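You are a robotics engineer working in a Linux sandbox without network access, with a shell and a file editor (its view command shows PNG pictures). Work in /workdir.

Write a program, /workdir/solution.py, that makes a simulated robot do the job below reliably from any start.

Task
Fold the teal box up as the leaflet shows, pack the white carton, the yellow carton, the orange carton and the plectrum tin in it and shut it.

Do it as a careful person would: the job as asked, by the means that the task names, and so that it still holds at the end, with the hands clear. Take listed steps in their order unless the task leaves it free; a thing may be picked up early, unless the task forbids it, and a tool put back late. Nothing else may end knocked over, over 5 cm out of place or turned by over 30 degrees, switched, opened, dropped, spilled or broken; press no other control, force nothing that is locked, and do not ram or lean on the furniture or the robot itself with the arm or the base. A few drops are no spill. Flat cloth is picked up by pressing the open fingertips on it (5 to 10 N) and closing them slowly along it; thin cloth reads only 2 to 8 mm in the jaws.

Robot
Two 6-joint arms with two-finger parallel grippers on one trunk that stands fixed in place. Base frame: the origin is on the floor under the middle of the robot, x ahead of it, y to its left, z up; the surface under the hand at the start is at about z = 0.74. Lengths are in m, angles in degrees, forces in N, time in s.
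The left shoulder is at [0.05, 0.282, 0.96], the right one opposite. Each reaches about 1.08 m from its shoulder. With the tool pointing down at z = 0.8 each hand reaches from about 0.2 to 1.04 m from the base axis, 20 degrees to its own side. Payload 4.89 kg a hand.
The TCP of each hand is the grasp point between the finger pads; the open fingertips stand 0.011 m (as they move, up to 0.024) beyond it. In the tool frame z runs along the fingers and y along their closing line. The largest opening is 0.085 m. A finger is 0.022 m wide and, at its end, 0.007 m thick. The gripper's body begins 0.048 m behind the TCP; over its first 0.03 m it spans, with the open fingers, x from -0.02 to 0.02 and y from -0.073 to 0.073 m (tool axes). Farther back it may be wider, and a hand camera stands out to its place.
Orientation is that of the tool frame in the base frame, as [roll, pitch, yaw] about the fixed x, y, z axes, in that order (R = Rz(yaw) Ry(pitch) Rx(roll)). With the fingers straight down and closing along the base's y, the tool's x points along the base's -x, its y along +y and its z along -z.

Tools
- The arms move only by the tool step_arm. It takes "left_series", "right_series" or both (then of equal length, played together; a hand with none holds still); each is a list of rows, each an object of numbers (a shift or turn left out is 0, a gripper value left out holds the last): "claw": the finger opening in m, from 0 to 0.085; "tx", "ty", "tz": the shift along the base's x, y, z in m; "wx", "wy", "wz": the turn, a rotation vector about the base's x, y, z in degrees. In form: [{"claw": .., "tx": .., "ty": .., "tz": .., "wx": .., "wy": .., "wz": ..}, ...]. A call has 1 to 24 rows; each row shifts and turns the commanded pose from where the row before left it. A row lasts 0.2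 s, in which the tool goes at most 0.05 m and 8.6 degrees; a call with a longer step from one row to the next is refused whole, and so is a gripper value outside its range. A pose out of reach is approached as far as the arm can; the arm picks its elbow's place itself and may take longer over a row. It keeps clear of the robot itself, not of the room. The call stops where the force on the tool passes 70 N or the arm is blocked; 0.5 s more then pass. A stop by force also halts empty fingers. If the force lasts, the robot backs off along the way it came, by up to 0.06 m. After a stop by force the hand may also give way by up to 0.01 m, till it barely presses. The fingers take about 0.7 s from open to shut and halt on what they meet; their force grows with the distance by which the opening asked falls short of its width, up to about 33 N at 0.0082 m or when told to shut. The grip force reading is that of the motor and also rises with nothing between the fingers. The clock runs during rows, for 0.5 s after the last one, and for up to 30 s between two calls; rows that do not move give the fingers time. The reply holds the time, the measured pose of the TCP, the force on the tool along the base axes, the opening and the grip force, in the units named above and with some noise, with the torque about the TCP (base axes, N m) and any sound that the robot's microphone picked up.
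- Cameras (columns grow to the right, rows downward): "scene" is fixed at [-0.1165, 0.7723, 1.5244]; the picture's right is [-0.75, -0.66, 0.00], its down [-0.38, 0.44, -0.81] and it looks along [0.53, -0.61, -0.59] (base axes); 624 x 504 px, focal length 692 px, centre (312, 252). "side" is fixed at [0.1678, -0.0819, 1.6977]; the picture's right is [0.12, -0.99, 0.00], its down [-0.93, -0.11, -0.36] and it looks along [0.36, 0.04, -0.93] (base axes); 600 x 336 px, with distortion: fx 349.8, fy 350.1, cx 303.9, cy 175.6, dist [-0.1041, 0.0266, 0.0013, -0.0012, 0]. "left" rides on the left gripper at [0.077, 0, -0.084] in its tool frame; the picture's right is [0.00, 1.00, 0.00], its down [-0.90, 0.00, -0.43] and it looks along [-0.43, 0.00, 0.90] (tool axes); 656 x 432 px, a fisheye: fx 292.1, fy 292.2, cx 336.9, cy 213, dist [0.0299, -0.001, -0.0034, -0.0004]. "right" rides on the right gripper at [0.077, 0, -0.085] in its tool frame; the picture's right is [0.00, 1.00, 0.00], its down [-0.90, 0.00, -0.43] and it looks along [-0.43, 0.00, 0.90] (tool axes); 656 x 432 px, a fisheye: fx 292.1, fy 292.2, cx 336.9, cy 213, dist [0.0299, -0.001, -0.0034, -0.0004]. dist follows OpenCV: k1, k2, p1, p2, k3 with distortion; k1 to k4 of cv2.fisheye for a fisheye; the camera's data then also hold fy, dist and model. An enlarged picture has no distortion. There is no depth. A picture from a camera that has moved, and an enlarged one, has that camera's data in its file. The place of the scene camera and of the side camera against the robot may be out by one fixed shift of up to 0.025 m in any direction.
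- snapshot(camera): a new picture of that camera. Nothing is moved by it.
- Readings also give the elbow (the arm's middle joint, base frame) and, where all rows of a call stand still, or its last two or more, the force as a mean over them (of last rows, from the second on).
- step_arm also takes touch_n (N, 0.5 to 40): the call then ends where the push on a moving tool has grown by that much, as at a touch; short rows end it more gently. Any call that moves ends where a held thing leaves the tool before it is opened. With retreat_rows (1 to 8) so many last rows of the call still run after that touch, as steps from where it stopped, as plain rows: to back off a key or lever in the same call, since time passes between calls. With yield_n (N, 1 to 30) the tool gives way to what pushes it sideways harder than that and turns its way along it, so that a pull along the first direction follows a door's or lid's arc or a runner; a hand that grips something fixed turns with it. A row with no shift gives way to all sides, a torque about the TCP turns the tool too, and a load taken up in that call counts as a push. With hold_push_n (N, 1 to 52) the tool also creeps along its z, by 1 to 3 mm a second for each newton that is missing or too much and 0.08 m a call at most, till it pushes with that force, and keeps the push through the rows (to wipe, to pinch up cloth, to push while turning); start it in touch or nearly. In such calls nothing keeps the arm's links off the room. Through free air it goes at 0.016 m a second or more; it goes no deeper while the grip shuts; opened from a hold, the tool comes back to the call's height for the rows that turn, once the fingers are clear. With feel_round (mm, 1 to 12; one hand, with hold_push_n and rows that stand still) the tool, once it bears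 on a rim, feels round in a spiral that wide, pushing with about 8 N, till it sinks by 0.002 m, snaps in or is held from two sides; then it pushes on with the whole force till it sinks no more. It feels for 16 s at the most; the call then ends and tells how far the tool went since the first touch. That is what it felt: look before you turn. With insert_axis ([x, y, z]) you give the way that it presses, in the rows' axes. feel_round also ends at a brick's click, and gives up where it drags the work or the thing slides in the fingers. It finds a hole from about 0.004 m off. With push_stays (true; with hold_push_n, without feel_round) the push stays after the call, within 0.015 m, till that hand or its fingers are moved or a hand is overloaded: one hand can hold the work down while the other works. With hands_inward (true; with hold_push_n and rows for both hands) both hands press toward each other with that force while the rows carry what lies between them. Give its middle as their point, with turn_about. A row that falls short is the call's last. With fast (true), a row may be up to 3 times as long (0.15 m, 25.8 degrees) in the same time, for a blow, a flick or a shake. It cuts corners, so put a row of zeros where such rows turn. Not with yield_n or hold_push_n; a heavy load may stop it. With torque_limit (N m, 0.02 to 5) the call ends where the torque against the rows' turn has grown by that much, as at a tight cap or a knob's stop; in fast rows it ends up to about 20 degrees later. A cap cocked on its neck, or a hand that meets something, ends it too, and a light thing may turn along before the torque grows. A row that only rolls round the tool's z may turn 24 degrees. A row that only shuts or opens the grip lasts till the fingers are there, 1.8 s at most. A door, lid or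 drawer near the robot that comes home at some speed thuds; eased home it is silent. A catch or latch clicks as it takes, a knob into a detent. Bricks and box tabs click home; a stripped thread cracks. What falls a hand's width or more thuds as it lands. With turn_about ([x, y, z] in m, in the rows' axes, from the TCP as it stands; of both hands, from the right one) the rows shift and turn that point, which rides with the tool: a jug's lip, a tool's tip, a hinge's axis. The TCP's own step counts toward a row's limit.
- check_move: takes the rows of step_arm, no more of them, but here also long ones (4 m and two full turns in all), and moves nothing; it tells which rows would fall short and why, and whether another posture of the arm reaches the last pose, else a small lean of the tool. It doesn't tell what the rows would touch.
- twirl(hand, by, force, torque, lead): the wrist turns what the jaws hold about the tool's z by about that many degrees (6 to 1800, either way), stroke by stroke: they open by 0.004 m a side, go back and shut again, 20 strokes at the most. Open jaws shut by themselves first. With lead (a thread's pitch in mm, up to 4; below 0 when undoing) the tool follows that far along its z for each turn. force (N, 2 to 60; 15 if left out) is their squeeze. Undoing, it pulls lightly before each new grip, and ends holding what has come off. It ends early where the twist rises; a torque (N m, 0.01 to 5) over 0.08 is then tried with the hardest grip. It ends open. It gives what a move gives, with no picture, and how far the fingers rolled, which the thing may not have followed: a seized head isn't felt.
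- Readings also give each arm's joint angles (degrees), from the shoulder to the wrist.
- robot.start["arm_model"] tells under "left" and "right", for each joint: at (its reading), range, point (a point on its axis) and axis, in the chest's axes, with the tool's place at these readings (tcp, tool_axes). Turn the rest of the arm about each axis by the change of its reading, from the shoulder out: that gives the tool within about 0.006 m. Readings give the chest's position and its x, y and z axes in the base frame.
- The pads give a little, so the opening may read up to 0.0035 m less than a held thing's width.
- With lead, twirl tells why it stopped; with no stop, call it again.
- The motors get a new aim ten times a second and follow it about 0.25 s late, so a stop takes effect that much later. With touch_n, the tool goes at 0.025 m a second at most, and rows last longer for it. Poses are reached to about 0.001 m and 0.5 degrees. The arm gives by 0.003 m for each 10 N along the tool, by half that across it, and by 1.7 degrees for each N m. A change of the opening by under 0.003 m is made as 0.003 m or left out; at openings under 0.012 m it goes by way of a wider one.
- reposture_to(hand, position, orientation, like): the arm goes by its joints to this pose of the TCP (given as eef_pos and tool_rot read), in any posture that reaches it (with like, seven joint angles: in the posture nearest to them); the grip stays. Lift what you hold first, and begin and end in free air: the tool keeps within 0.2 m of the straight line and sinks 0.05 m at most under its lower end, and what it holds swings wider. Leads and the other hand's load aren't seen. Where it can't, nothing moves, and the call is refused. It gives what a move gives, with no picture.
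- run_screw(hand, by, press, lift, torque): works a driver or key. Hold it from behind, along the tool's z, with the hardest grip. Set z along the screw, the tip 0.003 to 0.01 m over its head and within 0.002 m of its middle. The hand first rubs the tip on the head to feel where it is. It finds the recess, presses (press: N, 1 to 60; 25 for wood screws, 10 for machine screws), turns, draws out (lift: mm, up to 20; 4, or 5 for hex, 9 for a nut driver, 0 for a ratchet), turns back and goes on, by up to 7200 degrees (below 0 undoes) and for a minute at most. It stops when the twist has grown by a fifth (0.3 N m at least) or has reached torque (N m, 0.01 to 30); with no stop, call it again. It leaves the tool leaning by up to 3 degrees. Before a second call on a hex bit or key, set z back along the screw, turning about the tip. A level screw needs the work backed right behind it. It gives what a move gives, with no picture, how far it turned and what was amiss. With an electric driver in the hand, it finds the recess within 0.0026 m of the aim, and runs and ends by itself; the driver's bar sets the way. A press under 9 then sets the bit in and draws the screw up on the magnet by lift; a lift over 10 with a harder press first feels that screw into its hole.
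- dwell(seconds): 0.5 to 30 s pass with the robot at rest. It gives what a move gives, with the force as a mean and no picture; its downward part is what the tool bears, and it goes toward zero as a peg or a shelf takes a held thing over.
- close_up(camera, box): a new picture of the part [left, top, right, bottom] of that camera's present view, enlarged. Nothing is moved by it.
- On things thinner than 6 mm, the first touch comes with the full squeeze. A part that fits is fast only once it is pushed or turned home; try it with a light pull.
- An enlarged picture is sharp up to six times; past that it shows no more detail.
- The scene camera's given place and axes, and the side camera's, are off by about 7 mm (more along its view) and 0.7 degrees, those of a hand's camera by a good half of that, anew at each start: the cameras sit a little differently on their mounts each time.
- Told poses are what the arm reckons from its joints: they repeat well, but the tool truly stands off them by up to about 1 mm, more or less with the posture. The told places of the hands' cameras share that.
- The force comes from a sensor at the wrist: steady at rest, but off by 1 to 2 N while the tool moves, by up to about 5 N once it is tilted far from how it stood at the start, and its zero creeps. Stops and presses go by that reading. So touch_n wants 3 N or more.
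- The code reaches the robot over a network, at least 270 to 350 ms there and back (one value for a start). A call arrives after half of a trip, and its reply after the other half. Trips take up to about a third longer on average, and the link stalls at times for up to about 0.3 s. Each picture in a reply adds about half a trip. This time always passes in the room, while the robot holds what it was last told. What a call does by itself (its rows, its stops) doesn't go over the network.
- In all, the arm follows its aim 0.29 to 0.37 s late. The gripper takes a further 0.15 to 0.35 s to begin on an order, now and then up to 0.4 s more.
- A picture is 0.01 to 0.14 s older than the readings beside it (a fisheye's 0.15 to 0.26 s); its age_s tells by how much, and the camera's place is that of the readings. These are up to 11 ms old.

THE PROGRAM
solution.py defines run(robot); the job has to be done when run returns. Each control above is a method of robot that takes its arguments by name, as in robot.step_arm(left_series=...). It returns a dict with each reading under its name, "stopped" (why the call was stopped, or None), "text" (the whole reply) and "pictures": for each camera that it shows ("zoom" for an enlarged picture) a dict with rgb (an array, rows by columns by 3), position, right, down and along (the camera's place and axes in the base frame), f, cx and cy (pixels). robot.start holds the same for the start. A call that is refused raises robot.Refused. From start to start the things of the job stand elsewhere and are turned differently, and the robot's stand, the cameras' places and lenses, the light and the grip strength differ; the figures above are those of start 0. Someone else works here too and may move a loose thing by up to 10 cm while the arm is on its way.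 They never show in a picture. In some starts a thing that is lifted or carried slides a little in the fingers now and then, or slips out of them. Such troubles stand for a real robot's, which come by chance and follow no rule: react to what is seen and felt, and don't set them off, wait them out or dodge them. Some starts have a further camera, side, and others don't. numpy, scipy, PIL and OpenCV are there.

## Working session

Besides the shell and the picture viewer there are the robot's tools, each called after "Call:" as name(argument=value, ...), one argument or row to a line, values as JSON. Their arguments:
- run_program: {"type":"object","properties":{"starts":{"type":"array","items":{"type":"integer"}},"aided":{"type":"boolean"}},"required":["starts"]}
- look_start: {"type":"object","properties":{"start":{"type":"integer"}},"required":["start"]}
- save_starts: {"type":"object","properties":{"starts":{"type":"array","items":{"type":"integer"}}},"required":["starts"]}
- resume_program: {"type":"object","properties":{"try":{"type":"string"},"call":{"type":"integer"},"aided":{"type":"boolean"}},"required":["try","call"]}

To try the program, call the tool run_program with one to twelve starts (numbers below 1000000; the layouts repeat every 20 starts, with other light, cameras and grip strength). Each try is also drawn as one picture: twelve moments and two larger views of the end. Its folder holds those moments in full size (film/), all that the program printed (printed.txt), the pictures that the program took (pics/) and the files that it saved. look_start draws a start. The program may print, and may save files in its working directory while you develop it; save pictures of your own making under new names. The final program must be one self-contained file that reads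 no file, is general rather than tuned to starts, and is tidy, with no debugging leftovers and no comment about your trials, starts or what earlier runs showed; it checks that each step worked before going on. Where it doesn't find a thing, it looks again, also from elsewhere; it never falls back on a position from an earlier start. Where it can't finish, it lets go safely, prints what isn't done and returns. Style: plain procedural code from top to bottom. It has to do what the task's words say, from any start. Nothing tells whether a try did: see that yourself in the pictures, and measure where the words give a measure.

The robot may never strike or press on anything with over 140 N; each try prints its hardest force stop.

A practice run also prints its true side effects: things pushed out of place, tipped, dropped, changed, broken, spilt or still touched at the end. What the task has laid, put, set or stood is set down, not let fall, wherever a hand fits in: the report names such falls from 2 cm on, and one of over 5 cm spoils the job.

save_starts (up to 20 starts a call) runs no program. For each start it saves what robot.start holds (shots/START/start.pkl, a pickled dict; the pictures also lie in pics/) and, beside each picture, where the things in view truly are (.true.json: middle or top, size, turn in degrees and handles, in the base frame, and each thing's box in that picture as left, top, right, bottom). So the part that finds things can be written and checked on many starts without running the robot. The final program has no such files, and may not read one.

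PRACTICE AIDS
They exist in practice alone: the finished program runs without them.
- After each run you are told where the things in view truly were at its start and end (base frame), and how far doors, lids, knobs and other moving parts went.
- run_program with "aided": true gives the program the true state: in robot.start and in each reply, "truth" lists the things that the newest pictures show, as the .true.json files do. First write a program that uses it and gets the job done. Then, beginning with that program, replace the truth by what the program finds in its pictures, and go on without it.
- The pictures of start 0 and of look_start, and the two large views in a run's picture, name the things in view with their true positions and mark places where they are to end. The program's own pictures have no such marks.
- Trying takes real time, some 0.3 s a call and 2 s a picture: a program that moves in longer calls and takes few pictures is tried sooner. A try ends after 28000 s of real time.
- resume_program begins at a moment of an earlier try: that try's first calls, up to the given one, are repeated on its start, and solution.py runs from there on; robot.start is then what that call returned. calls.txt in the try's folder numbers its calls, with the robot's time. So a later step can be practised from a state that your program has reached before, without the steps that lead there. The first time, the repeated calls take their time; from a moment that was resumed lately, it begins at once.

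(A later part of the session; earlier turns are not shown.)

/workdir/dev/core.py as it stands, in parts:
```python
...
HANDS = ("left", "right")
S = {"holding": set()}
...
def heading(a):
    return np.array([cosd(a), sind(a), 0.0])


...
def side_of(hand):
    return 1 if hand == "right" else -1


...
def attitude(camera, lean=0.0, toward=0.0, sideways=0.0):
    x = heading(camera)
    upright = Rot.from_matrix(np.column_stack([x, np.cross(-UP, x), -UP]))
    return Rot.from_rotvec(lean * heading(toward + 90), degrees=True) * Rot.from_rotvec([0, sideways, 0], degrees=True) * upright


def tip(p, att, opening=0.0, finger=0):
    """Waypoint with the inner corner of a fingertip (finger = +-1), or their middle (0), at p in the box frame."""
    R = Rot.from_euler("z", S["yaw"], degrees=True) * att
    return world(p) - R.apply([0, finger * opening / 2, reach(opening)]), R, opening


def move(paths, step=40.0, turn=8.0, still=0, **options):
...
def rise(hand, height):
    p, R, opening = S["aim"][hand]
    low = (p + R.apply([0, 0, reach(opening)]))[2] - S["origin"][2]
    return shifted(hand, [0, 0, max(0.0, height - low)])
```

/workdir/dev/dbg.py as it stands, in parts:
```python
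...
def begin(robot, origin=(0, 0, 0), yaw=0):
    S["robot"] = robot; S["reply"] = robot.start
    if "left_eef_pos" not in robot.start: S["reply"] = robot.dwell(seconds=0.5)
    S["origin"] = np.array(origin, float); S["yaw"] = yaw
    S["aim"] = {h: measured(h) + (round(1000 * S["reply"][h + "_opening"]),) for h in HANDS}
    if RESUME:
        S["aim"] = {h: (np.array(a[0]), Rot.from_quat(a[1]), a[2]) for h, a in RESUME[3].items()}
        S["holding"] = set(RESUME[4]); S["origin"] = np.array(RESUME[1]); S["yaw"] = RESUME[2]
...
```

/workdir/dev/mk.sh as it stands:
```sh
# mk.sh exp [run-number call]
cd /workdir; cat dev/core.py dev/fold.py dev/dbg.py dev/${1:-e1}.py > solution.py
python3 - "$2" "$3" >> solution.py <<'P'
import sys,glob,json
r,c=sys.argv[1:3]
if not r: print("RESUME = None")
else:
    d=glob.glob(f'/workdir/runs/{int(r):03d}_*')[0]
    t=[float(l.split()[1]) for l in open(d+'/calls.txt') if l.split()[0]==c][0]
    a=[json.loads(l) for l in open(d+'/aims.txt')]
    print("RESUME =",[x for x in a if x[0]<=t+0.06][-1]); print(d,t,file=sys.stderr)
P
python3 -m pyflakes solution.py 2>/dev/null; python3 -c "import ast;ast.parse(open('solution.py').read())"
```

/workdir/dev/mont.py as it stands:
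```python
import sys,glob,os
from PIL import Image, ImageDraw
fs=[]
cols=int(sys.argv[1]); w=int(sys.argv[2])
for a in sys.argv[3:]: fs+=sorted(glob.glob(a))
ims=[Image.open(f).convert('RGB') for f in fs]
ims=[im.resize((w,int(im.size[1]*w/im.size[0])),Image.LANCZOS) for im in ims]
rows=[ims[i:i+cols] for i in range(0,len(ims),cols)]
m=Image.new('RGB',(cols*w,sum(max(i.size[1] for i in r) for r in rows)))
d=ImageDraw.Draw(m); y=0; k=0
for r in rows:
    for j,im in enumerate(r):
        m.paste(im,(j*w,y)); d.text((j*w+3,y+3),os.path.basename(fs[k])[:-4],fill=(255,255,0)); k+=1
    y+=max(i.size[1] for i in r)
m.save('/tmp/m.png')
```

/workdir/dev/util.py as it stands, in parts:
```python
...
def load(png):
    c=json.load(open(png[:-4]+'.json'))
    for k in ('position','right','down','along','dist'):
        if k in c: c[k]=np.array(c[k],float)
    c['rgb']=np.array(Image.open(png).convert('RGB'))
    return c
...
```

View /tmp/m.png

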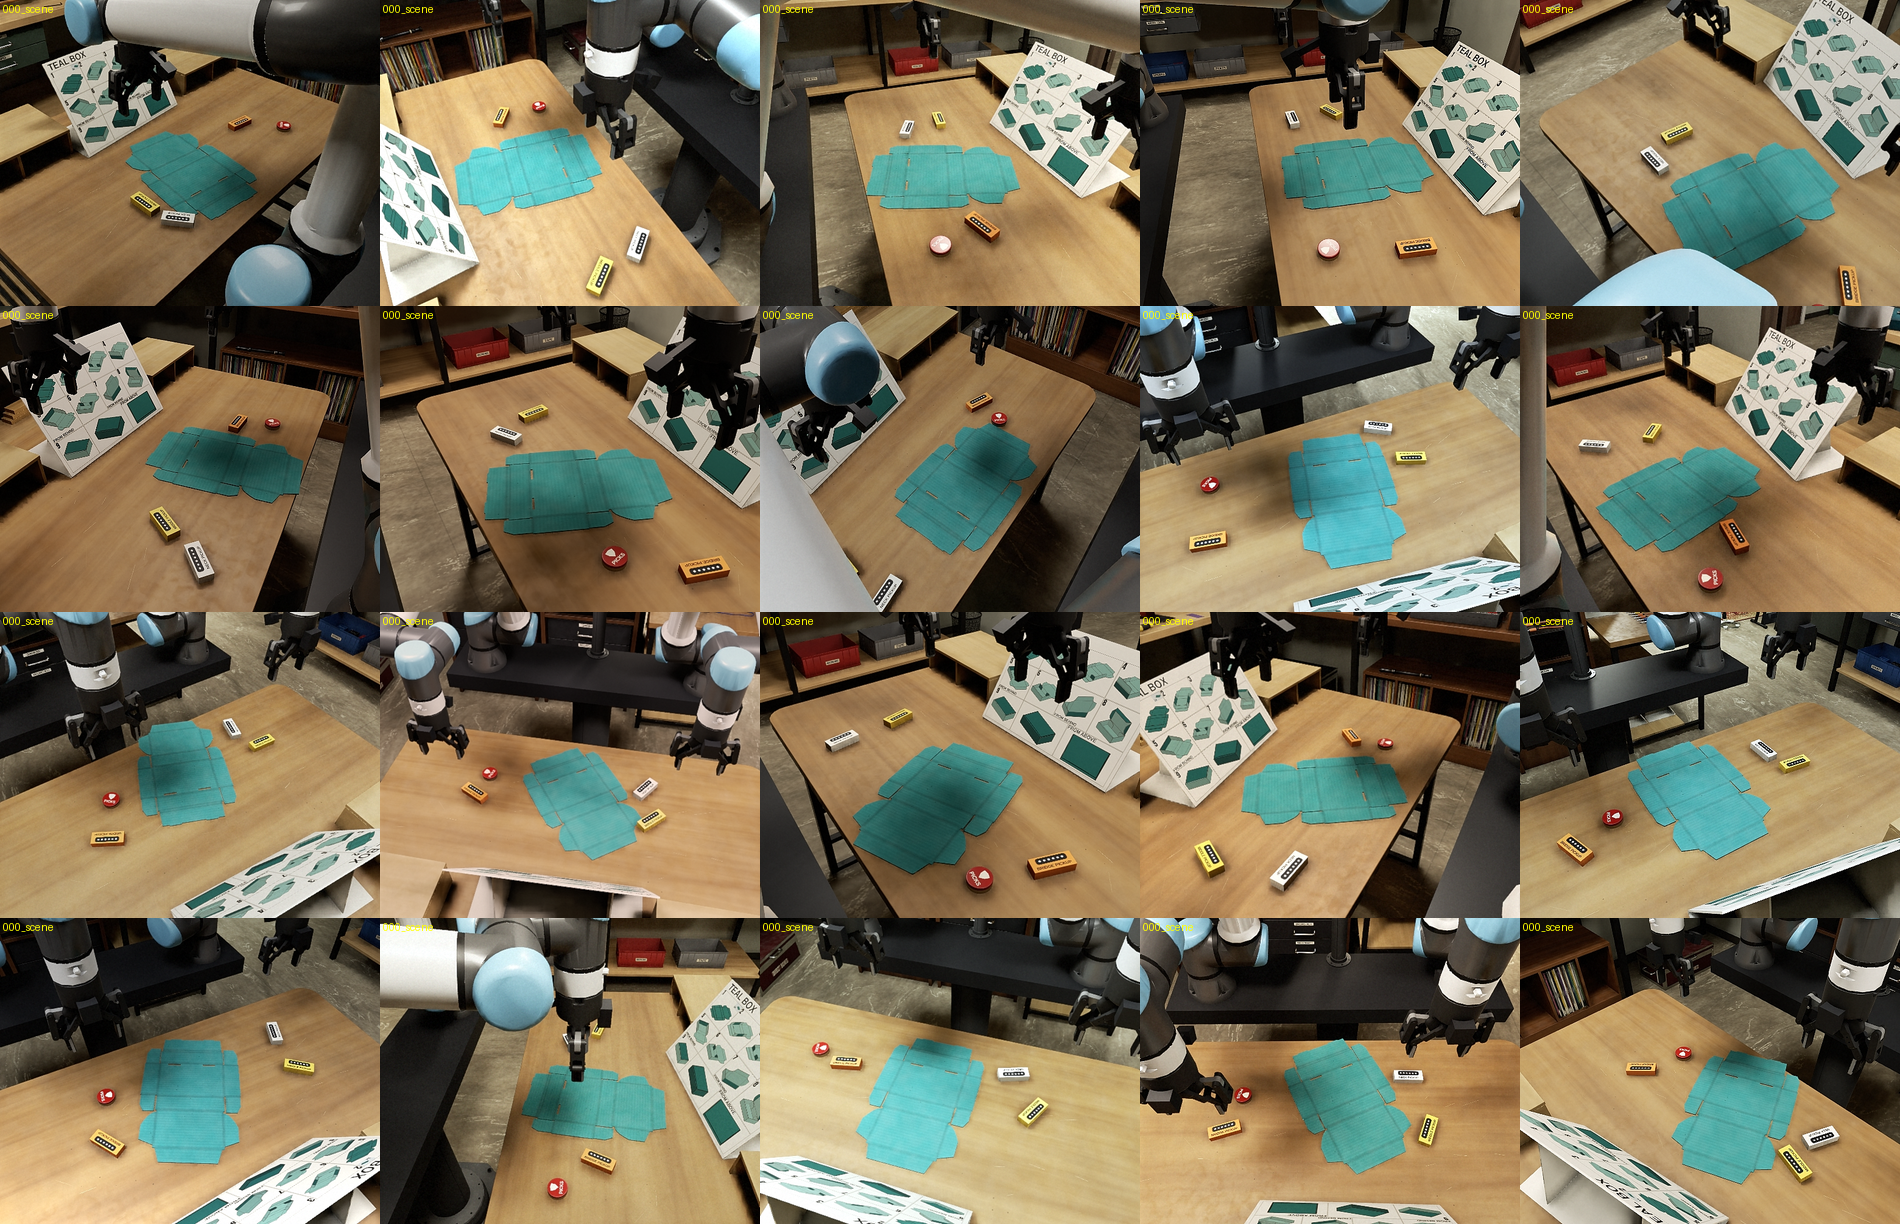

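```bash
cd /workdir; ls runs/036_start14/pics | head -24 | tr '\n' ' '; echo; cat shots/3/pics/000_left.json; echo; python3 - <<'E'
import json,glob
for i in range(20):
    T={}
    for f in glob.glob(f'shots/{i}/pics/*.true.json'):
        d=json.load(open(f))
        for t in (d if isinstance(d,list) else d.get('things',d)): T[t['name']]=t
    b=T['teal box']; L=T.get('box folding leaflet',{})
    print(i,b['centre'],b['yaw'],b['size'],b['foot_top_z'],'| leaf',L.get('centre',[0])[:2],L.get('yaw'),'|',[ (n[0],T[n]['centre'][:2],int(T[n]['yaw'])) for n in ('white carton','yellow carton','orange carton','plectrum tin') if n in T], [n for n in T if not n.startswith(('teal','white','yellow','orange','plec','box f'))])
E
python3 dev/mont.py 4 480 $(for i in 0 2 7 11; do ls shots/$i/pics/*left.png shots/$i/pics/*right.png; done)
```

```text
204_scene.json 204_scene.png 205_zoom.json 205_zoom.png 207_zoom.json 207_zoom.png 211_zoom.json 211_zoom.png 218_zoom.json 218_zoom.png 221_zoom.json 221_zoom.png 224_zoom.json 224_zoom.png 228_zoom.json 228_zoom.png 231_zoom.json 231_zoom.png 234_zoom.json 234_zoom.png 238_zoom.json 238_zoom.png 241_zoom.json 241_zoom.png 
{"position": [0.4289, 0.3298, 1.1487], "right": [-0.001, 1.0, -0.0001], "down": [0.9024, 0.0009, 0.4309], "along": [0.4309, 0.0004, -0.9024], "f": 292.1, "cx": 336.9, "cy": 213.0, "fy": 292.2, "dist": [0.0299, -0.001, -0.0034, -0.0004], "model": "fisheye", "age_s": 0.179}
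0 [0.498, 0.055, 0.742] -99.0 [0.183, 0.118, 0.003] [0.74, 0.743] | leaf [0] None | [('w', [0.418, 0.225], 33), ('y', [0.521, 0.242], -2), ('o', [0.574, -0.253], 80), ('p', [0.453, -0.338], 120)] []
1 [0.612, -0.07, 0.741] -99.0 [0.183, 0.118, 0.003] [0.74, 0.743] | leaf [0] None | [('w', [0.511, 0.273], 40), ('y', [0.632, 0.3], 38), ('o', [0.655, -0.317], -125), ('p', [0.522, -0.313], -169)] []
2 [0.463, -0.009, 0.741] -108.0 [0.183, 0.118, 0.003] [0.74, 0.743] | leaf [0] None | [('w', [0.465, 0.221], -117), ('y', [0.582, 0.245], -96), ('o', [0.524, -0.244], 113), ('p', [0.417, -0.265], -151)] []
3 [0.603, 0.083, 0.741] -94.0 [0.183, 0.118, 0.003] [0.74, 0.743] | leaf [0] None | [('w', [0.519, 0.364], -87), ('y', [0.656, 0.376], 119), ('o', [0.687, -0.219], 174), ('p', [0.506, -0.174], 116)] []
4 [0.502, 0.058, 0.741] -105.0 [0.183, 0.118, 0.003] [0.74, 0.743] | leaf [0.917, 0.088] -107.0 | [('w', [0.444, 0.294], 86), ('y', [0.547, 0.327], 168), ('o', [0.523, -0.235], 42), ('p', [0.432, -0.23], 75)] []
5 [0.49, 0.043, 0.741] 97.0 [0.183, 0.118, 0.003] [0.74, 0.743] | leaf [0.847, 0.067] -94.0 | [('w', [0.367, 0.375], -44), ('y', [0.475, 0.318], -32), ('o', [0.476, -0.152], -92), ('p', [0.379, -0.2], -135)] []
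6 [0.529, 0.036, 0.741] -114.0 [0.183, 0.118, 0.003] [0.74, 0.743] | leaf [0] None | [('w', [0.509, 0.276], -61), ('y', [0.621, 0.341], -172), ('o', [0.644, -0.306], 162), ('p', [0.523, -0.203], 17)] []
7 [0.499, -0.093, 0.742] 179.0 [0.183, 0.118, 0.003] [0.74, 0.743] | leaf [0] None | [('w', [0.475, 0.22], -84), ('y', [0.599, 0.226], 169), ('o', [0.632, -0.392], -110), ('p', [0.544, -0.368], -138)] []
8 [0.53, 0.013, 0.741] -104.0 [0.183, 0.118, 0.003] [0.74, 0.743] | leaf [0] None | [('w', [0.408, 0.192], 57), ('y', [0.551, 0.219], -113), ('o', [0.584, -0.353], -102), ('p', [0.42, -0.318], -52)] []
9 [0.431, -0.026, 0.741] -85.0 [0.183, 0.118, 0.003] [0.74, 0.743] | leaf [0.862, 0.014] -103.0 | [('w', [0.368, 0.28], 137), ('y', [0.538, 0.244], 40), ('o', [0.467, -0.221], -105), ('p', [0.362, -0.277], 58)] []
10 [0.553, 0.073, 0.741] 67.0 [0.183, 0.118, 0.003] [0.74, 0.743] | leaf [0] None | [('w', [0.467, 0.32], 165), ('y', [0.575, 0.36], 86), ('o', [0.621, -0.203], -120), ('p', [0.514, -0.147], 48)] []
11 [0.59, 0.023, 0.741] -54.0 [0.183, 0.118, 0.003] [0.74, 0.743] | leaf [0] None | [('w', [0.564, 0.238], 145), ('y', [0.679, 0.261], 135), ('o', [0.674, -0.271], 64), ('p', [0.59, -0.25], 166)] []
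12 [0.5, 0.073, 0.741] 114.0 [0.183, 0.118, 0.003] [0.74, 0.743] | leaf [0] None | [('w', [0.365, 0.378], 8), ('y', [0.54, 0.397], -167), ('o', [0.517, -0.224], -19), ('p', [0.39, -0.176], -100)] []
13 [0.48, -0.134, 0.741] -54.0 [0.183, 0.118, 0.003] [0.74, 0.743] | leaf [0] None | [('w', [0.431, 0.167], 88), ('y', [0.59, 0.222], 154), ('o', [0.565, -0.364], 139), ('p', [0.458, -0.38], 100)] []
14 [0.545, 0.079, 0.741] -90.0 [0.183, 0.118, 0.003] [0.74, 0.743] | leaf [0] None | [('w', [0.551, 0.324], 2), ('y', [0.644, 0.361], -96), ('o', [0.617, -0.242], 21), ('p', [0.573, -0.141], -16)] []
15 [0.546, 0.134, 0.741] -119.0 [0.183, 0.118, 0.003] [0.74, 0.743] | leaf [0] None | [('w', [0.505, 0.448], 158), ('y', [0.652, 0.427], 49), ('o', [0.637, -0.137], -148), ('p', [0.503, -0.099], -8)] []
16 [0.537, 0.037, 0.741] -97.0 [0.183, 0.118, 0.003] [0.74, 0.743] | leaf [0] None | [('w', [0.498, 0.295], 111), ('y', [0.6, 0.371], 73), ('o', [0.59, -0.177], -24), ('p', [0.494, -0.253], 91)] []
17 [0.613, 0.027, 0.741] -89.0 [0.183, 0.118, 0.003] [0.74, 0.743] | leaf [0] None | [('w', [0.523, 0.243], -71), ('y', [0.631, 0.312], -29), ('o', [0.619, -0.213], 102), ('p', [0.591, -0.309], 19)] []
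18 [0.41, -0.011, 0.741] -66.0 [0.183, 0.118, 0.003] [0.74, 0.743] | leaf [0.829, 0.0] -92.0 | [('w', [0.386, 0.19], 88), ('y', [0.556, 0.218], 155), ('o', [0.548, -0.316], 107), ('p', [0.444, -0.282], -13)] []
19 [0.545, -0.025, 0.741] -64.0 [0.183, 0.118, 0.003] [0.74, 0.743] | leaf [0] None | [('w', [0.52, 0.199], -24), ('y', [0.619, 0.198], -105), ('o', [0.69, -0.286], -44), ('p', [0.561, -0.253], -57)] []
```

View /tmp/m.png

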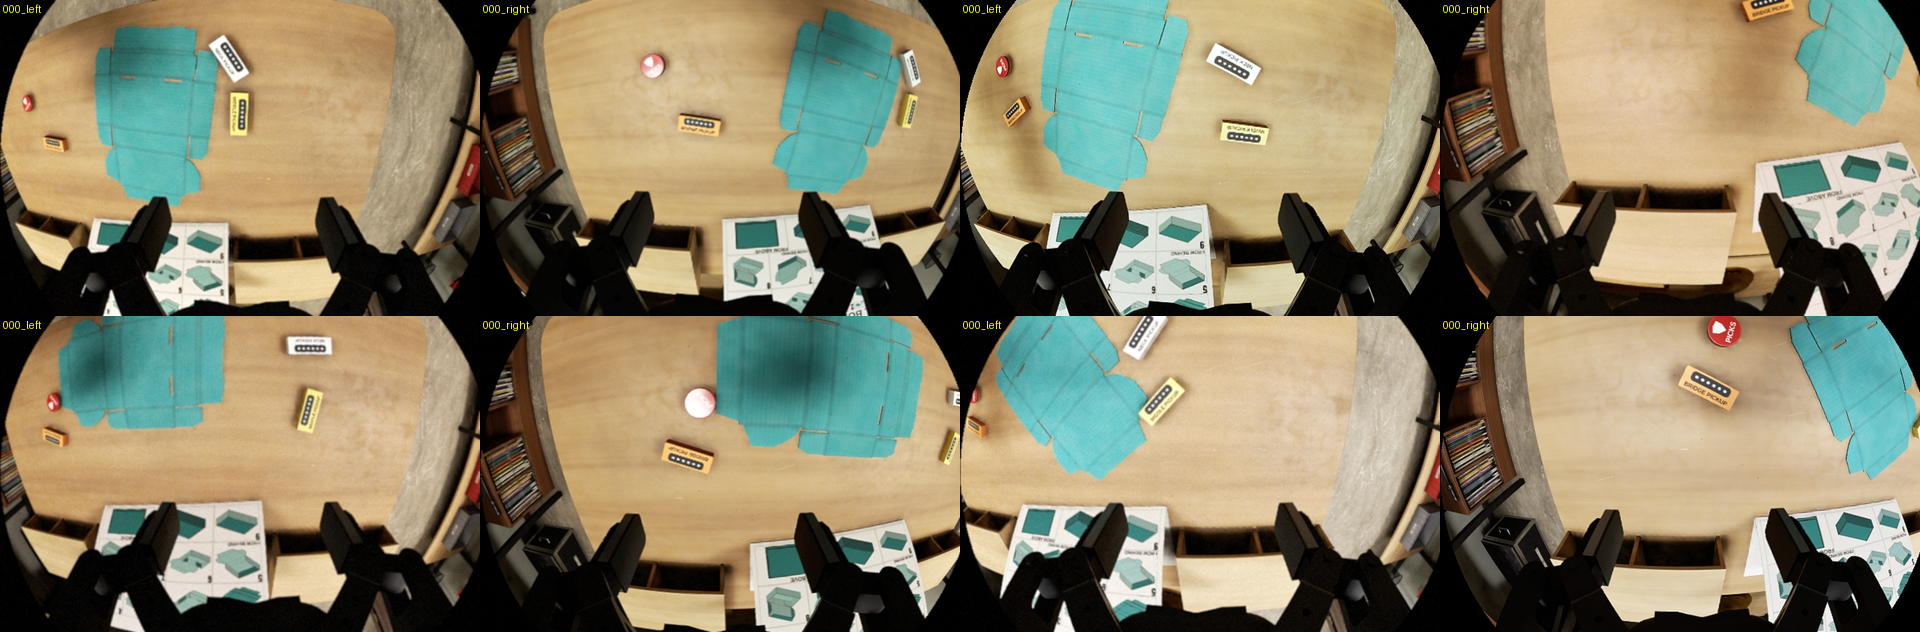

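```bash
cd /workdir; cat > dev/e3.py <<'E'
def run(robot):
    begin(robot, [0, 0, 740], 0)
    T = {t["name"]: t for t in robot.start["truth"]}
    shots = []
    def snap(tag, hands=HANDS):
        for h in hands:
            r = robot.snapshot(camera=h)
            T.update({t["name"]: t for t in r["truth"]})
            shots.append((tag, h, r["pictures"][h], [S["reply"][h + "_eef_pos"], S["reply"][h + "_tool_rot"]]))
    move({h: [tip([470, -190 * side_of(h), 345], attitude(180, 12, 0), 85)] for h in HANDS}, still=1); snap("A")
    move({h: [tip([650, -190 * side_of(h), 345], attitude(180, 8, 0), 85)] for h in HANDS}, still=1); snap("B")
    b = T["teal box"]
    c = np.array([1000 * b["centre"][0], 1000 * b["centre"][1], 0]) + 45 * heading(b["yaw"] + 90)
    move({h: [tip(c + [-20, -110 * side_of(h), 215], attitude(-90 * side_of(h), 0, 0), 85)] for h in HANDS}, still=1); snap("C")
    move({h: [tip(c + [-60, -150 * side_of(h), 190], attitude(180, 15, -90 * side_of(h)), 85)] for h in HANDS}, still=1); snap("D")
    for names in (("white carton", "orange carton"), ("yellow carton", "plectrum tin")):
        for z in (130, 50):
            move({h: [tip([1000 * T[n]["centre"][0], 1000 * T[n]["centre"][1], z], attitude(180 + ((T[n]["yaw"] + 90) % 180 - 90 if "carton" in n else 0)), 70)] for h, n in zip(HANDS, names)}, still=1)
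            snap(names[0][0] + str(z))
        move({h: [rise(h, 130)] for h in HANDS})
    import pickle
    pickle.dump((shots, T), open("survey.pkl", "wb"))
E
sh dev/mk.sh e3
```

```text
(no output)
```

Call:
run_program(
  starts=[20,21,22,23,24,25,27,29,31,32,35,38],
  aided=true,
)

```text
start 20: the program ran to its end; ended at 33 s after 26 calls; force stops 0; side effects: none; picture: runs/037_start20/film.png
truly, at the start (base frame, m): teal box middle [0.498, 0.055, 0.742], turned -99.0 degrees; white carton middle [0.418, 0.225, 0.75], turned 33.0 degrees; teal box inside top [0.5, 0.055, 0.743], turned -99.0 degrees; yellow carton middle [0.521, 0.242, 0.75], turned -2.0 degrees; orange carton middle [0.574, -0.253, 0.75], turned 80.0 degrees; plectrum tin middle [0.453, -0.338, 0.748], turned 120.0 degrees; teal box left lid wing middle [0.673, 0.132, 0.742], turned to 0.0 degrees (shut 90.0, open 0.0); teal box left back ear middle [0.596, 0.155, 0.742], turned to 0.0 degrees (shut 90.0, open 0.0); teal box left side middle [0.516, 0.168, 0.742], turned to -0.0 degrees (shut 90.0, open 0.0); teal box right back ear middle [0.56, -0.07, 0.742], turned to 0.0 degrees (shut 90.0, open 0.0); teal box right lid wing middle [0.641, -0.072, 0.742], turned to 0.0 degrees (shut 90.0, open 0.0); teal box lid middle [0.654, 0.03, 0.742], turned to 0.0 degrees (shut 90.0, open 0.0); teal box back wall middle [0.579, 0.043, 0.742], turned to 0.0 degrees (shut 90.0, open 0.0); teal box left front ear middle [0.433, 0.181, 0.742], turned to -0.0 degrees (shut 90.0, open 0.0); teal box lid flap middle [0.726, 0.019, 0.741], turned to 0.0 degrees (shut 90.0, open 0.0); teal box right side middle [0.48, -0.057, 0.742], turned to -0.0 degrees (shut 90.0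, open 0.0)
truly, at the end (base frame, m): teal box middle [0.498, 0.055, 0.742], turned -99.0 degrees; white carton middle [0.418, 0.225, 0.75], turned 33.0 degrees; teal box inside top [0.5, 0.055, 0.743], turned -99.0 degrees; yellow carton middle [0.521, 0.242, 0.75], turned -2.0 degrees; orange carton middle [0.574, -0.253, 0.75], turned 80.0 degrees; plectrum tin middle [0.453, -0.338, 0.748], turned 120.0 degrees; teal box left side middle [0.516, 0.168, 0.742], turned to -0.0 degrees (shut 90.0, open 0.0); teal box left front ear middle [0.433, 0.181, 0.742], turned to -0.0 degrees (shut 90.0, open 0.0); teal box left back ear middle [0.596, 0.155, 0.742], turned to 0.0 degrees (shut 90.0, open 0.0); teal box left lid wing middle [0.673, 0.132, 0.742], turned to 0.0 degrees (shut 90.0, open 0.0); teal box front wall middle [0.417, 0.068, 0.742], turned to -0.0 degrees (shut 90.0, open 0.0); teal box back wall middle [0.579, 0.043, 0.742], turned to 0.0 degrees (shut 90.0, open 0.0); teal box wall top middle [0.392, 0.072, 0.742], turned to 0.0 degrees (shut 90.0, open 0.0); teal box inner wall middle [0.367, 0.076, 0.742], turned to 0.0 degrees (shut 90.0, open 0.0); teal box lid middle [0.654, 0.03, 0.742], turned to 0.0 degrees (shut 90.0, open 0.0); teal box right side middle [0.48, -0.057, 0.742], turned to -0.0 degrees (shut 90.0, open 0.0)
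truly, parts that move: teal box left lid wing turns from 90 (shut) to 0 (open) degrees: 0 at the start, 0 to 0 on the way, 0 at the end; teal box left back ear turns from 90 (shut) to 0 (open) degrees: 0 at the start, 0 to 0 on the way, 0 at the end; teal box left side turns from 90 (shut) to 0 (open) degrees: -0 at the start, -0 to -0 on the way, -0 at the end; teal box right back ear turns from 90 (shut) to 0 (open) degrees: 0 at the start, 0 to 0 on the way, 0 at the end; teal box right lid wing turns from 90 (shut) to 0 (open) degrees: 0 at the start, 0 to 0 on the way, 0 at the end; teal box lid turns from 90 (shut) to 0 (open) degrees: 0 at the start, 0 to 0 on the way, 0 at the end; teal box back wall turns from 90 (shut) to 0 (open) degrees: 0 at the start, 0 to 0 on the way, 0 at the end; teal box left front ear turns from 90 (shut) to 0 (open) degrees: -0 at the start, -0 to -0 on the way, -0 at the end

start 21: the program ran to its end; ended at 32 s after 26 calls; force stops 0; side effects: none; picture: runs/037_start21/film.png
truly, at the start (base frame, m): teal box middle [0.612, -0.07, 0.741], turned -99.0 degrees; white carton middle [0.511, 0.273, 0.75], turned 40.0 degrees; teal box inside top [0.614, -0.071, 0.743], turned -99.0 degrees; yellow carton middle [0.632, 0.3, 0.75], turned 38.0 degrees; orange carton middle [0.655, -0.317, 0.75], turned -125.0 degrees; plectrum tin middle [0.522, -0.313, 0.748], turned -169.0 degrees; teal box left front ear middle [0.546, 0.055, 0.741], turned to -0.0 degrees (shut 90.0, open 0.0); teal box left side middle [0.629, 0.042, 0.741], turned to 0.0 degrees (shut 90.0, open 0.0); teal box wall top middle [0.506, -0.054, 0.741], turned to -0.0 degrees (shut 90.0, open 0.0); teal box front wall middle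 [0.532, -0.058, 0.741], turned to -0.0 degrees (shut 90.0, open 0.0); teal box left back ear middle [0.71, 0.03, 0.741], turned to 0.0 degrees (shut 90.0, open 0.0); teal box inner wall middle [0.481, -0.051, 0.741], turned to -0.0 degrees (shut 90.0, open 0.0); teal box right back ear middle [0.676, -0.195, 0.741], turned to 0.0 degrees (shut 90.0, open 0.0); teal box right side middle [0.595, -0.183, 0.741], turned to 0.0 degrees (shut 90.0, open 0.0); teal box back wall middle [0.693, -0.083, 0.741], turned to -0.0 degrees (shut 90.0, open 0.0); teal box left lid wing middle [0.787, 0.008, 0.741], turned to 0.0 degrees (shut 90.0, open 0.0)
truly, at the end (base frame, m): teal box middle [0.612, -0.07, 0.741], turned -99.0 degrees; white carton middle [0.511, 0.273, 0.75], turned 40.0 degrees; teal box inside top [0.614, -0.071, 0.743], turned -99.0 degrees; yellow carton middle [0.632, 0.3, 0.75], turned 38.0 degrees; orange carton middle [0.655, -0.317, 0.75], turned -125.0 degrees; plectrum tin middle [0.522, -0.313, 0.748], turned -169.0 degrees; teal box right front ear middle [0.512, -0.171, 0.741], turned to -0.0 degrees (shut 90.0, open 0.0); teal box right side middle [0.595, -0.183, 0.741], turned to 0.0 degrees (shut 90.0, open 0.0); teal box right back ear middle [0.676, -0.195, 0.741], turned to 0.0 degrees (shut 90.0, open 0.0); teal box front wall middle [0.532, -0.058, 0.741], turned to -0.0 degrees (shut 90.0, open 0.0); teal box left side middle [0.629, 0.042, 0.741], turned to 0.0 degrees (shut 90.0, open 0.0); teal box left front ear middle [0.546, 0.055, 0.741], turned to -0.0 degrees (shut 90.0, open 0.0); teal box wall top middle [0.506, -0.054, 0.741], turned to -0.0 degrees (shut 90.0, open 0.0); teal box right lid wing middle [0.756, -0.197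, 0.741], turned to 0.0 degrees (shut 90.0, open 0.0); teal box inner wall middle [0.481, -0.051, 0.741], turned to -0.0 degrees (shut 90.0, open 0.0); teal box left back ear middle [0.71, 0.03, 0.741], turned to 0.0 degrees (shut 90.0, open 0.0)
truly, parts that move: teal box left front ear turns from 90 (shut) to 0 (open) degrees: -0 at the start, -0 to -0 on the way, -0 at the end; teal box left side turns from 90 (shut) to 0 (open) degrees: 0 at the start, 0 to 0 on the way, 0 at the end; teal box wall top turns from 90 (shut) to 0 (open) degrees: -0 at the start, -0 to -0 on the way, -0 at the end; teal box front wall turns from 90 (shut) to 0 (open) degrees: -0 at the start, -0 to -0 on the way, -0 at the end; teal box left back ear turns from 90 (shut) to 0 (open) degrees: 0 at the start, 0 to 0 on the way, 0 at the end; teal box inner wall turns from 90 (shut) to 0 (open) degrees: -0 at the start, -0 to -0 on the way, -0 at the end; teal box right back ear turns from 90 (shut) to 0 (open) degrees: 0 at the start, 0 to 0 on the way, 0 at the end; teal box right side turns from 90 (shut) to 0 (open) degrees: 0 at the start, 0 to 0 on the way, 0 at the end

start 22: the program ran to its end; ended at 34 s after 26 calls; force stops 0; side effects: none; picture: runs/037_start22/film.png
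truly, at the start (base frame, m): teal box middle [0.463, -0.009, 0.741], turned -108.0 degrees; white carton middle [0.465, 0.221, 0.75], turned -117.0 degrees; teal box inside top [0.464, -0.009, 0.743], turned -108.0 degrees; yellow carton middle [0.582, 0.244, 0.75], turned -96.0 degrees; orange carton middle [0.524, -0.244, 0.75], turned 113.0 degrees; plectrum tin middle [0.417, -0.265, 0.748], turned -151.0 degrees; teal box left back ear middle [0.574, 0.075, 0.741], turned to 0.0 degrees (shut 90.0, open 0.0); teal box right back ear middle [0.506, -0.142, 0.741], turned to 0.0 degrees (shut 90.0, open 0.0); teal box left lid wing middle [0.647, 0.041, 0.741], turned to 0.0 degrees (shut 90.0, open 0.0); teal box right lid wing middle [0.585, -0.156, 0.741], turned to 0.0 degrees (shut 90.0, open 0.0); teal box left side middle [0.497, 0.1, 0.741], turned to 0.0 degrees (shut 90.0, open 0.0); teal box right side middle [0.428, -0.118, 0.741], turned to 0.0 degrees (shut 90.0, open 0.0); teal box back wall middle [0.541, -0.033, 0.741], turned to -0.0 degrees (shut 90.0, open 0.0); teal box lid middle [0.614, -0.057, 0.741], turned to -0.0 degrees (shut 90.0, open 0.0); teal box left front ear middle [0.417, 0.125, 0.741], turned to -0.0 degrees (shut 90.0, open 0.0); box folding leaflet middle [0.872, -0.015, 0.873], turned -82.0 degrees
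truly, at the end (base frame, m): teal box middle [0.463, -0.009, 0.741], turned -108.0 degrees; white carton middle [0.465, 0.221, 0.75], turned -117.0 degrees; teal box inside top [0.464, -0.009, 0.743], turned -108.0 degrees; yellow carton middle [0.582, 0.244, 0.75], turned -96.0 degrees; orange carton middle [0.524, -0.244, 0.75], turned 113.0 degrees; plectrum tin middle [0.417, -0.265, 0.748], turned -151.0 degrees; teal box right side middle [0.428, -0.118, 0.741], turned to 0.0 degrees (shut 90.0, open 0.0); teal box right back ear middle [0.506, -0.142, 0.741], turned to 0.0 degrees (shut 90.0, open 0.0); teal box left side middle [0.497, 0.1, 0.741], turned to 0.0 degrees (shut 90.0, open 0.0); teal box left back ear middle [0.574, 0.075, 0.741], turned to 0.0 degrees (shut 90.0, open 0.0); teal box right front ear middle [0.348, -0.092, 0.741], turned to -0.0 degrees (shut 90.0, open 0.0); teal box right lid wing middle [0.585, -0.156, 0.741], turned to 0.0 degrees (shut 90.0, open 0.0); teal box left front ear middle [0.417, 0.125, 0.741], turned to -0.0 degrees (shut 90.0, open 0.0); teal box left lid wing middle [0.647, 0.041, 0.741], turned to 0.0 degrees (shut 90.0, open 0.0); teal box back wall middle [0.541, -0.033, 0.741], turned to -0.0 degrees (shut 90.0, open 0.0); teal box front wall middle [0.385, 0.016, 0.741], turned to -0.0 degrees (shut 90.0, open 0.0)
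truly, parts that move: teal box left back ear turns from 90 (shut) to 0 (open) degrees: 0 at the start, 0 to 0 on the way, 0 at the end; teal box right back ear turns from 90 (shut) to 0 (open) degrees: 0 at the start, 0 to 0 on the way, 0 at the end; teal box left lid wing turns from 90 (shut) to 0 (open) degrees: 0 at the start, 0 to 0 on the way, 0 at the end; teal box right lid wing turns from 90 (shut) to 0 (open) degrees: 0 at the start, 0 to 0 on the way, 0 at the end; teal box left side turns from 90 (shut) to 0 (open) degrees: 0 at the start, 0 to 0 on the way, 0 at the end; teal box right side turns from 90 (shut) to 0 (open) degrees: 0 at the start, 0 to 0 on the way, 0 at the end; teal box back wall turns from 90 (shut) to 0 (open) degrees: -0 at the start, -0 to -0 on the way, -0 at the end; teal box lid turns from 90 (shut) to 0 (open) degrees: -0 at the start, -0 to -0 on the way, -0 at the end

start 23: the program ran to its end; ended at 32 s after 26 calls; force stops 0; side effects: none; picture: runs/037_start23/film.png
truly, at the start (base frame, m): teal box middle [0.603, 0.083, 0.741], turned -94.0 degrees; white carton middle [0.519, 0.364, 0.75], turned -87.0 degrees; teal box inside top [0.605, 0.083, 0.743], turned -94.0 degrees; yellow carton middle [0.656, 0.376, 0.75], turned 119.0 degrees; orange carton middle [0.687, -0.219, 0.75], turned 174.0 degrees; plectrum tin middle [0.506, -0.174, 0.748], turned 116.0 degrees; teal box right front ear middle [0.51, -0.024, 0.741], turned to -0.0 degrees (shut 90.0, open 0.0); teal box left side middle [0.612, 0.197, 0.741], turned to 0.0 degrees (shut 90.0, open 0.0); teal box right side middle [0.594, -0.031, 0.741], turned to 0.0 degrees (shut 90.0, open 0.0); teal box left back ear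 middle [0.692, 0.191, 0.741], turned to 0.0 degrees (shut 90.0, open 0.0); teal box left front ear middle [0.527, 0.203, 0.741], turned to -0.0 degrees (shut 90.0, open 0.0); teal box right back ear middle [0.675, -0.036, 0.741], turned to 0.0 degrees (shut 90.0, open 0.0); teal box left lid wing middle [0.771, 0.174, 0.741], turned to 0.0 degrees (shut 90.0, open 0.0); teal box front wall middle [0.521, 0.089, 0.741], turned to -0.0 degrees (shut 90.0, open 0.0); teal box right lid wing middle [0.756, -0.032, 0.741], turned to 0.0 degrees (shut 90.0, open 0.0); teal box wall top middle [0.496, 0.091, 0.741], turned to -0.0 degrees (shut 90.0, open 0.0)
truly, at the end (base frame, m): teal box middle [0.603, 0.083, 0.741], turned -94.0 degrees; white carton middle [0.519, 0.364, 0.75], turned -87.0 degrees; teal box inside top [0.605, 0.083, 0.743], turned -94.0 degrees; yellow carton middle [0.656, 0.376, 0.75], turned 119.0 degrees; orange carton middle [0.687, -0.219, 0.75], turned 174.0 degrees; plectrum tin middle [0.506, -0.174, 0.748], turned 116.0 degrees; teal box right front ear middle [0.51, -0.024, 0.741], turned to -0.0 degrees (shut 90.0, open 0.0); teal box right side middle [0.594, -0.031, 0.741], turned to 0.0 degrees (shut 90.0, open 0.0); teal box left side middle [0.612, 0.197, 0.741], turned to 0.0 degrees (shut 90.0, open 0.0); teal box left back ear middle [0.692, 0.191, 0.741], turned to 0.0 degrees (shut 90.0, open 0.0); teal box left front ear middle [0.527, 0.203, 0.741], turned to -0.0 degrees (shut 90.0, open 0.0); teal box right back ear middle [0.675, -0.036, 0.741], turned to 0.0 degrees (shut 90.0, open 0.0); teal box left lid wing middle [0.771, 0.174, 0.741], turned to 0.0 degrees (shut 90.0, open 0.0); teal box front wall middle [0.521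, 0.089, 0.741], turned to -0.0 degrees (shut 90.0, open 0.0); teal box wall top middle [0.496, 0.091, 0.741], turned to -0.0 degrees (shut 90.0, open 0.0); teal box inner wall middle [0.47, 0.093, 0.741], turned to -0.0 degrees (shut 90.0, open 0.0)
truly, parts that move: teal box right front ear turns from 90 (shut) to 0 (open) degrees: -0 at the start, -0 to -0 on the way, -0 at the end; teal box left side turns from 90 (shut) to 0 (open) degrees: 0 at the start, 0 to 0 on the way, 0 at the end; teal box right side turns from 90 (shut) to 0 (open) degrees: 0 at the start, 0 to 0 on the way, 0 at the end; teal box left back ear turns from 90 (shut) to 0 (open) degrees: 0 at the start, 0 to 0 on the way, 0 at the end; teal box left front ear turns from 90 (shut) to 0 (open) degrees: -0 at the start, -0 to -0 on the way, -0 at the end; teal box right back ear turns from 90 (shut) to 0 (open) degrees: 0 at the start, 0 to 0 on the way, 0 at the end; teal box left lid wing turns from 90 (shut) to 0 (open) degrees: 0 at the start, 0 to 0 on the way, 0 at the end; teal box front wall turns from 90 (shut) to 0 (open) degrees: -0 at the start, -0 to -0 on the way, -0 at the end

start 24: the program ran to its end; ended at 34 s after 26 calls; force stops 0; side effects: none; picture: runs/037_start24/film.png
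truly, at the start (base frame, m): teal box middle [0.502, 0.058, 0.741], turned -105.0 degrees; white carton middle [0.444, 0.294, 0.75], turned 86.0 degrees; teal box inside top [0.504, 0.058, 0.743], turned -105.0 degrees; yellow carton middle [0.547, 0.327, 0.75], turned 168.0 degrees; orange carton middle [0.523, -0.235, 0.75], turned 42.0 degrees; plectrum tin middle [0.432, -0.23, 0.748], turned 75.0 degrees; teal box left back ear middle [0.611, 0.147, 0.741], turned to 0.0 degrees (shut 90.0, open 0.0); teal box left lid wing middle [0.685, 0.115, 0.741], turned to 0.0 degrees (shut 90.0, open 0.0); teal box right lid wing middle [0.63, -0.084, 0.741], turned to 0.0 degrees (shut 90.0, open 0.0); teal box left side middle [0.533, 0.169, 0.741], turned to 0.0 degrees (shut 90.0, open 0.0); teal box right back ear middle [0.55, -0.073, 0.741], turned to 0.0 degrees (shut 90.0, open 0.0); box folding leaflet middle [0.917, 0.088, 0.873], turned -107.0 degrees; teal box lid flap middle [0.724, -0.003, 0.741], turned to 0.0 degrees (shut 90.0, open 0.0); teal box left front ear middle [0.452, 0.191, 0.741], turned to -0.0 degrees (shut 90.0, open 0.0); teal box lid middle [0.655, 0.016, 0.741], turned to -0.0 degrees (shut 90.0, open 0.0); teal box right side middle [0.472, -0.052, 0.741], turned to 0.0 degrees (shut 90.0, open 0.0)
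truly, at the end (base frame, m): teal box middle [0.502, 0.058, 0.741], turned -105.0 degrees; white carton middle [0.444, 0.294, 0.75], turned 86.0 degrees; teal box inside top [0.504, 0.058, 0.743], turned -105.0 degrees; yellow carton middle [0.547, 0.327, 0.75], turned 168.0 degrees; orange carton middle [0.523, -0.235, 0.75], turned 42.0 degrees; plectrum tin middle [0.432, -0.23, 0.748], turned 75.0 degrees; teal box left side middle [0.533, 0.169, 0.741], turned to 0.0 degrees (shut 90.0, open 0.0); teal box left front ear middle [0.452, 0.191, 0.741], turned to -0.0 degrees (shut 90.0, open 0.0); teal box right side middle [0.472, -0.052, 0.741], turned to 0.0 degrees (shut 90.0, open 0.0); teal box left back ear middle [0.611, 0.147, 0.741], turned to 0.0 degrees (shut 90.0, open 0.0); teal box right back ear middle [0.55, -0.073, 0.741], turned to 0.0 degrees (shut 90.0, open 0.0); teal box right front ear middle [0.391, -0.029, 0.741], turned to -0.0 degrees (shut 90.0, open 0.0); teal box right lid wing middle [0.63, -0.084, 0.741], turned to 0.0 degrees (shut 90.0, open 0.0); teal box left lid wing middle [0.685, 0.115, 0.741], turned to 0.0 degrees (shut 90.0, open 0.0); teal box front wall middle [0.424, 0.08, 0.741], turned to -0.0 degrees (shut 90.0, open 0.0); teal box wall top middle [0.399, 0.087, 0.741], turned to -0.0 degrees (shut 90.0, open 0.0)
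truly, parts that move: teal box left back ear turns from 90 (shut) to 0 (open) degrees: 0 at the start, 0 to 0 on the way, 0 at the end; teal box left lid wing turns from 90 (shut) to 0 (open) degrees: 0 at the start, 0 to 0 on the way, 0 at the end; teal box right lid wing turns from 90 (shut) to 0 (open) degrees: 0 at the start, 0 to 0 on the way, 0 at the end; teal box left side turns from 90 (shut) to 0 (open) degrees: 0 at the start, 0 to 0 on the way, 0 at the end; teal box right back ear turns from 90 (shut) to 0 (open) degrees: 0 at the start, 0 to 0 on the way, 0 at the end; teal box lid flap turns from 90 (shut) to 0 (open) degrees: 0 at the start, 0 to 0 on the way, 0 at the end; teal box left front ear turns from 90 (shut) to 0 (open) degrees: -0 at the start, -0 to -0 on the way, -0 at the end; teal box lid turns from 90 (shut) to 0 (open) degrees: -0 at the start, -0 to -0 on the way, -0 at the end

start 25: the program ran to its end; ended at 33 s after 26 calls; force stops 0; side effects: none; picture: runs/037_start25/film.png
truly, at the start (base frame, m): teal box middle [0.49, 0.043, 0.741], turned 97.0 degrees; white carton middle [0.367, 0.375, 0.75], turned -44.0 degrees; teal box inside top [0.488, 0.042, 0.743], turned 97.0 degrees; yellow carton middle [0.475, 0.318, 0.75], turned -32.0 degrees; orange carton middle [0.476, -0.152, 0.75], turned -92.0 degrees; plectrum tin middle [0.379, -0.2, 0.748], turned -135.0 degrees; teal box left side middle [0.505, -0.071, 0.741], turned to 0.0 degrees (shut 90.0, open 0.0); teal box left front ear middle [0.588, -0.06, 0.741], turned to -0.0 degrees (shut 90.0, open 0.0); teal box left back ear middle [0.424, -0.081, 0.741], turned to 0.0 degrees (shut 90.0, open 0.0); teal box front wall middle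 [0.571, 0.053, 0.741], turned to -0.0 degrees (shut 90.0, open 0.0); teal box wall top middle [0.597, 0.056, 0.741], turned to -0.0 degrees (shut 90.0, open 0.0); teal box inner wall middle [0.622, 0.06, 0.741], turned to -0.0 degrees (shut 90.0, open 0.0); teal box back wall middle [0.409, 0.032, 0.741], turned to -0.0 degrees (shut 90.0, open 0.0); teal box left lid wing middle [0.344, -0.081, 0.741], turned to 0.0 degrees (shut 90.0, open 0.0); teal box right front ear middle [0.559, 0.166, 0.741], turned to -0.0 degrees (shut 90.0, open 0.0); teal box lid middle [0.333, 0.022, 0.741], turned to -0.0 degrees (shut 90.0, open 0.0)
truly, at the end (base frame, m): teal box middle [0.49, 0.043, 0.741], turned 97.0 degrees; white carton middle [0.367, 0.375, 0.75], turned -44.0 degrees; teal box inside top [0.488, 0.042, 0.743], turned 97.0 degrees; yellow carton middle [0.475, 0.318, 0.75], turned -32.0 degrees; orange carton middle [0.476, -0.152, 0.75], turned -92.0 degrees; plectrum tin middle [0.379, -0.2, 0.748], turned -135.0 degrees; teal box left lid wing middle [0.344, -0.081, 0.741], turned to 0.0 degrees (shut 90.0, open 0.0); teal box left back ear middle [0.424, -0.081, 0.741], turned to 0.0 degrees (shut 90.0, open 0.0); teal box right side middle [0.475, 0.156, 0.741], turned to 0.0 degrees (shut 90.0, open 0.0); teal box right front ear middle [0.559, 0.166, 0.741], turned to -0.0 degrees (shut 90.0, open 0.0); teal box left side middle [0.505, -0.071, 0.741], turned to 0.0 degrees (shut 90.0, open 0.0); teal box right back ear middle [0.395, 0.145, 0.741], turned to 0.0 degrees (shut 90.0, open 0.0); teal box lid middle [0.333, 0.022, 0.741], turned to -0.0 degrees (shut 90.0, open 0.0); teal box back wall middle [0.409, 0.032, 0.741], turned to -0.0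 degrees (shut 90.0, open 0.0); teal box lid flap middle [0.262, 0.013, 0.741], turned to 0.0 degrees (shut 90.0, open 0.0); teal box left front ear middle [0.588, -0.06, 0.741], turned to -0.0 degrees (shut 90.0, open 0.0)
truly, parts that move: teal box left side turns from 90 (shut) to 0 (open) degrees: 0 at the start, 0 to 0 on the way, 0 at the end; teal box left front ear turns from 90 (shut) to 0 (open) degrees: -0 at the start, -0 to -0 on the way, -0 at the end; teal box left back ear turns from 90 (shut) to 0 (open) degrees: 0 at the start, 0 to 0 on the way, 0 at the end; teal box front wall turns from 90 (shut) to 0 (open) degrees: -0 at the start, -0 to -0 on the way, -0 at the end; teal box wall top turns from 90 (shut) to 0 (open) degrees: -0 at the start, -0 to -0 on the way, -0 at the end; teal box inner wall turns from 90 (shut) to 0 (open) degrees: -0 at the start, -0 to -0 on the way, -0 at the end; teal box back wall turns from 90 (shut) to 0 (open) degrees: -0 at the start, -0 to -0 on the way, -0 at the end; teal box left lid wing turns from 90 (shut) to 0 (open) degrees: 0 at the start, 0 to 0 on the way, 0 at the end

start 27: the program ran to its end; ended at 33 s after 26 calls; force stops 0; side effects: none; picture: runs/037_start27/film.png
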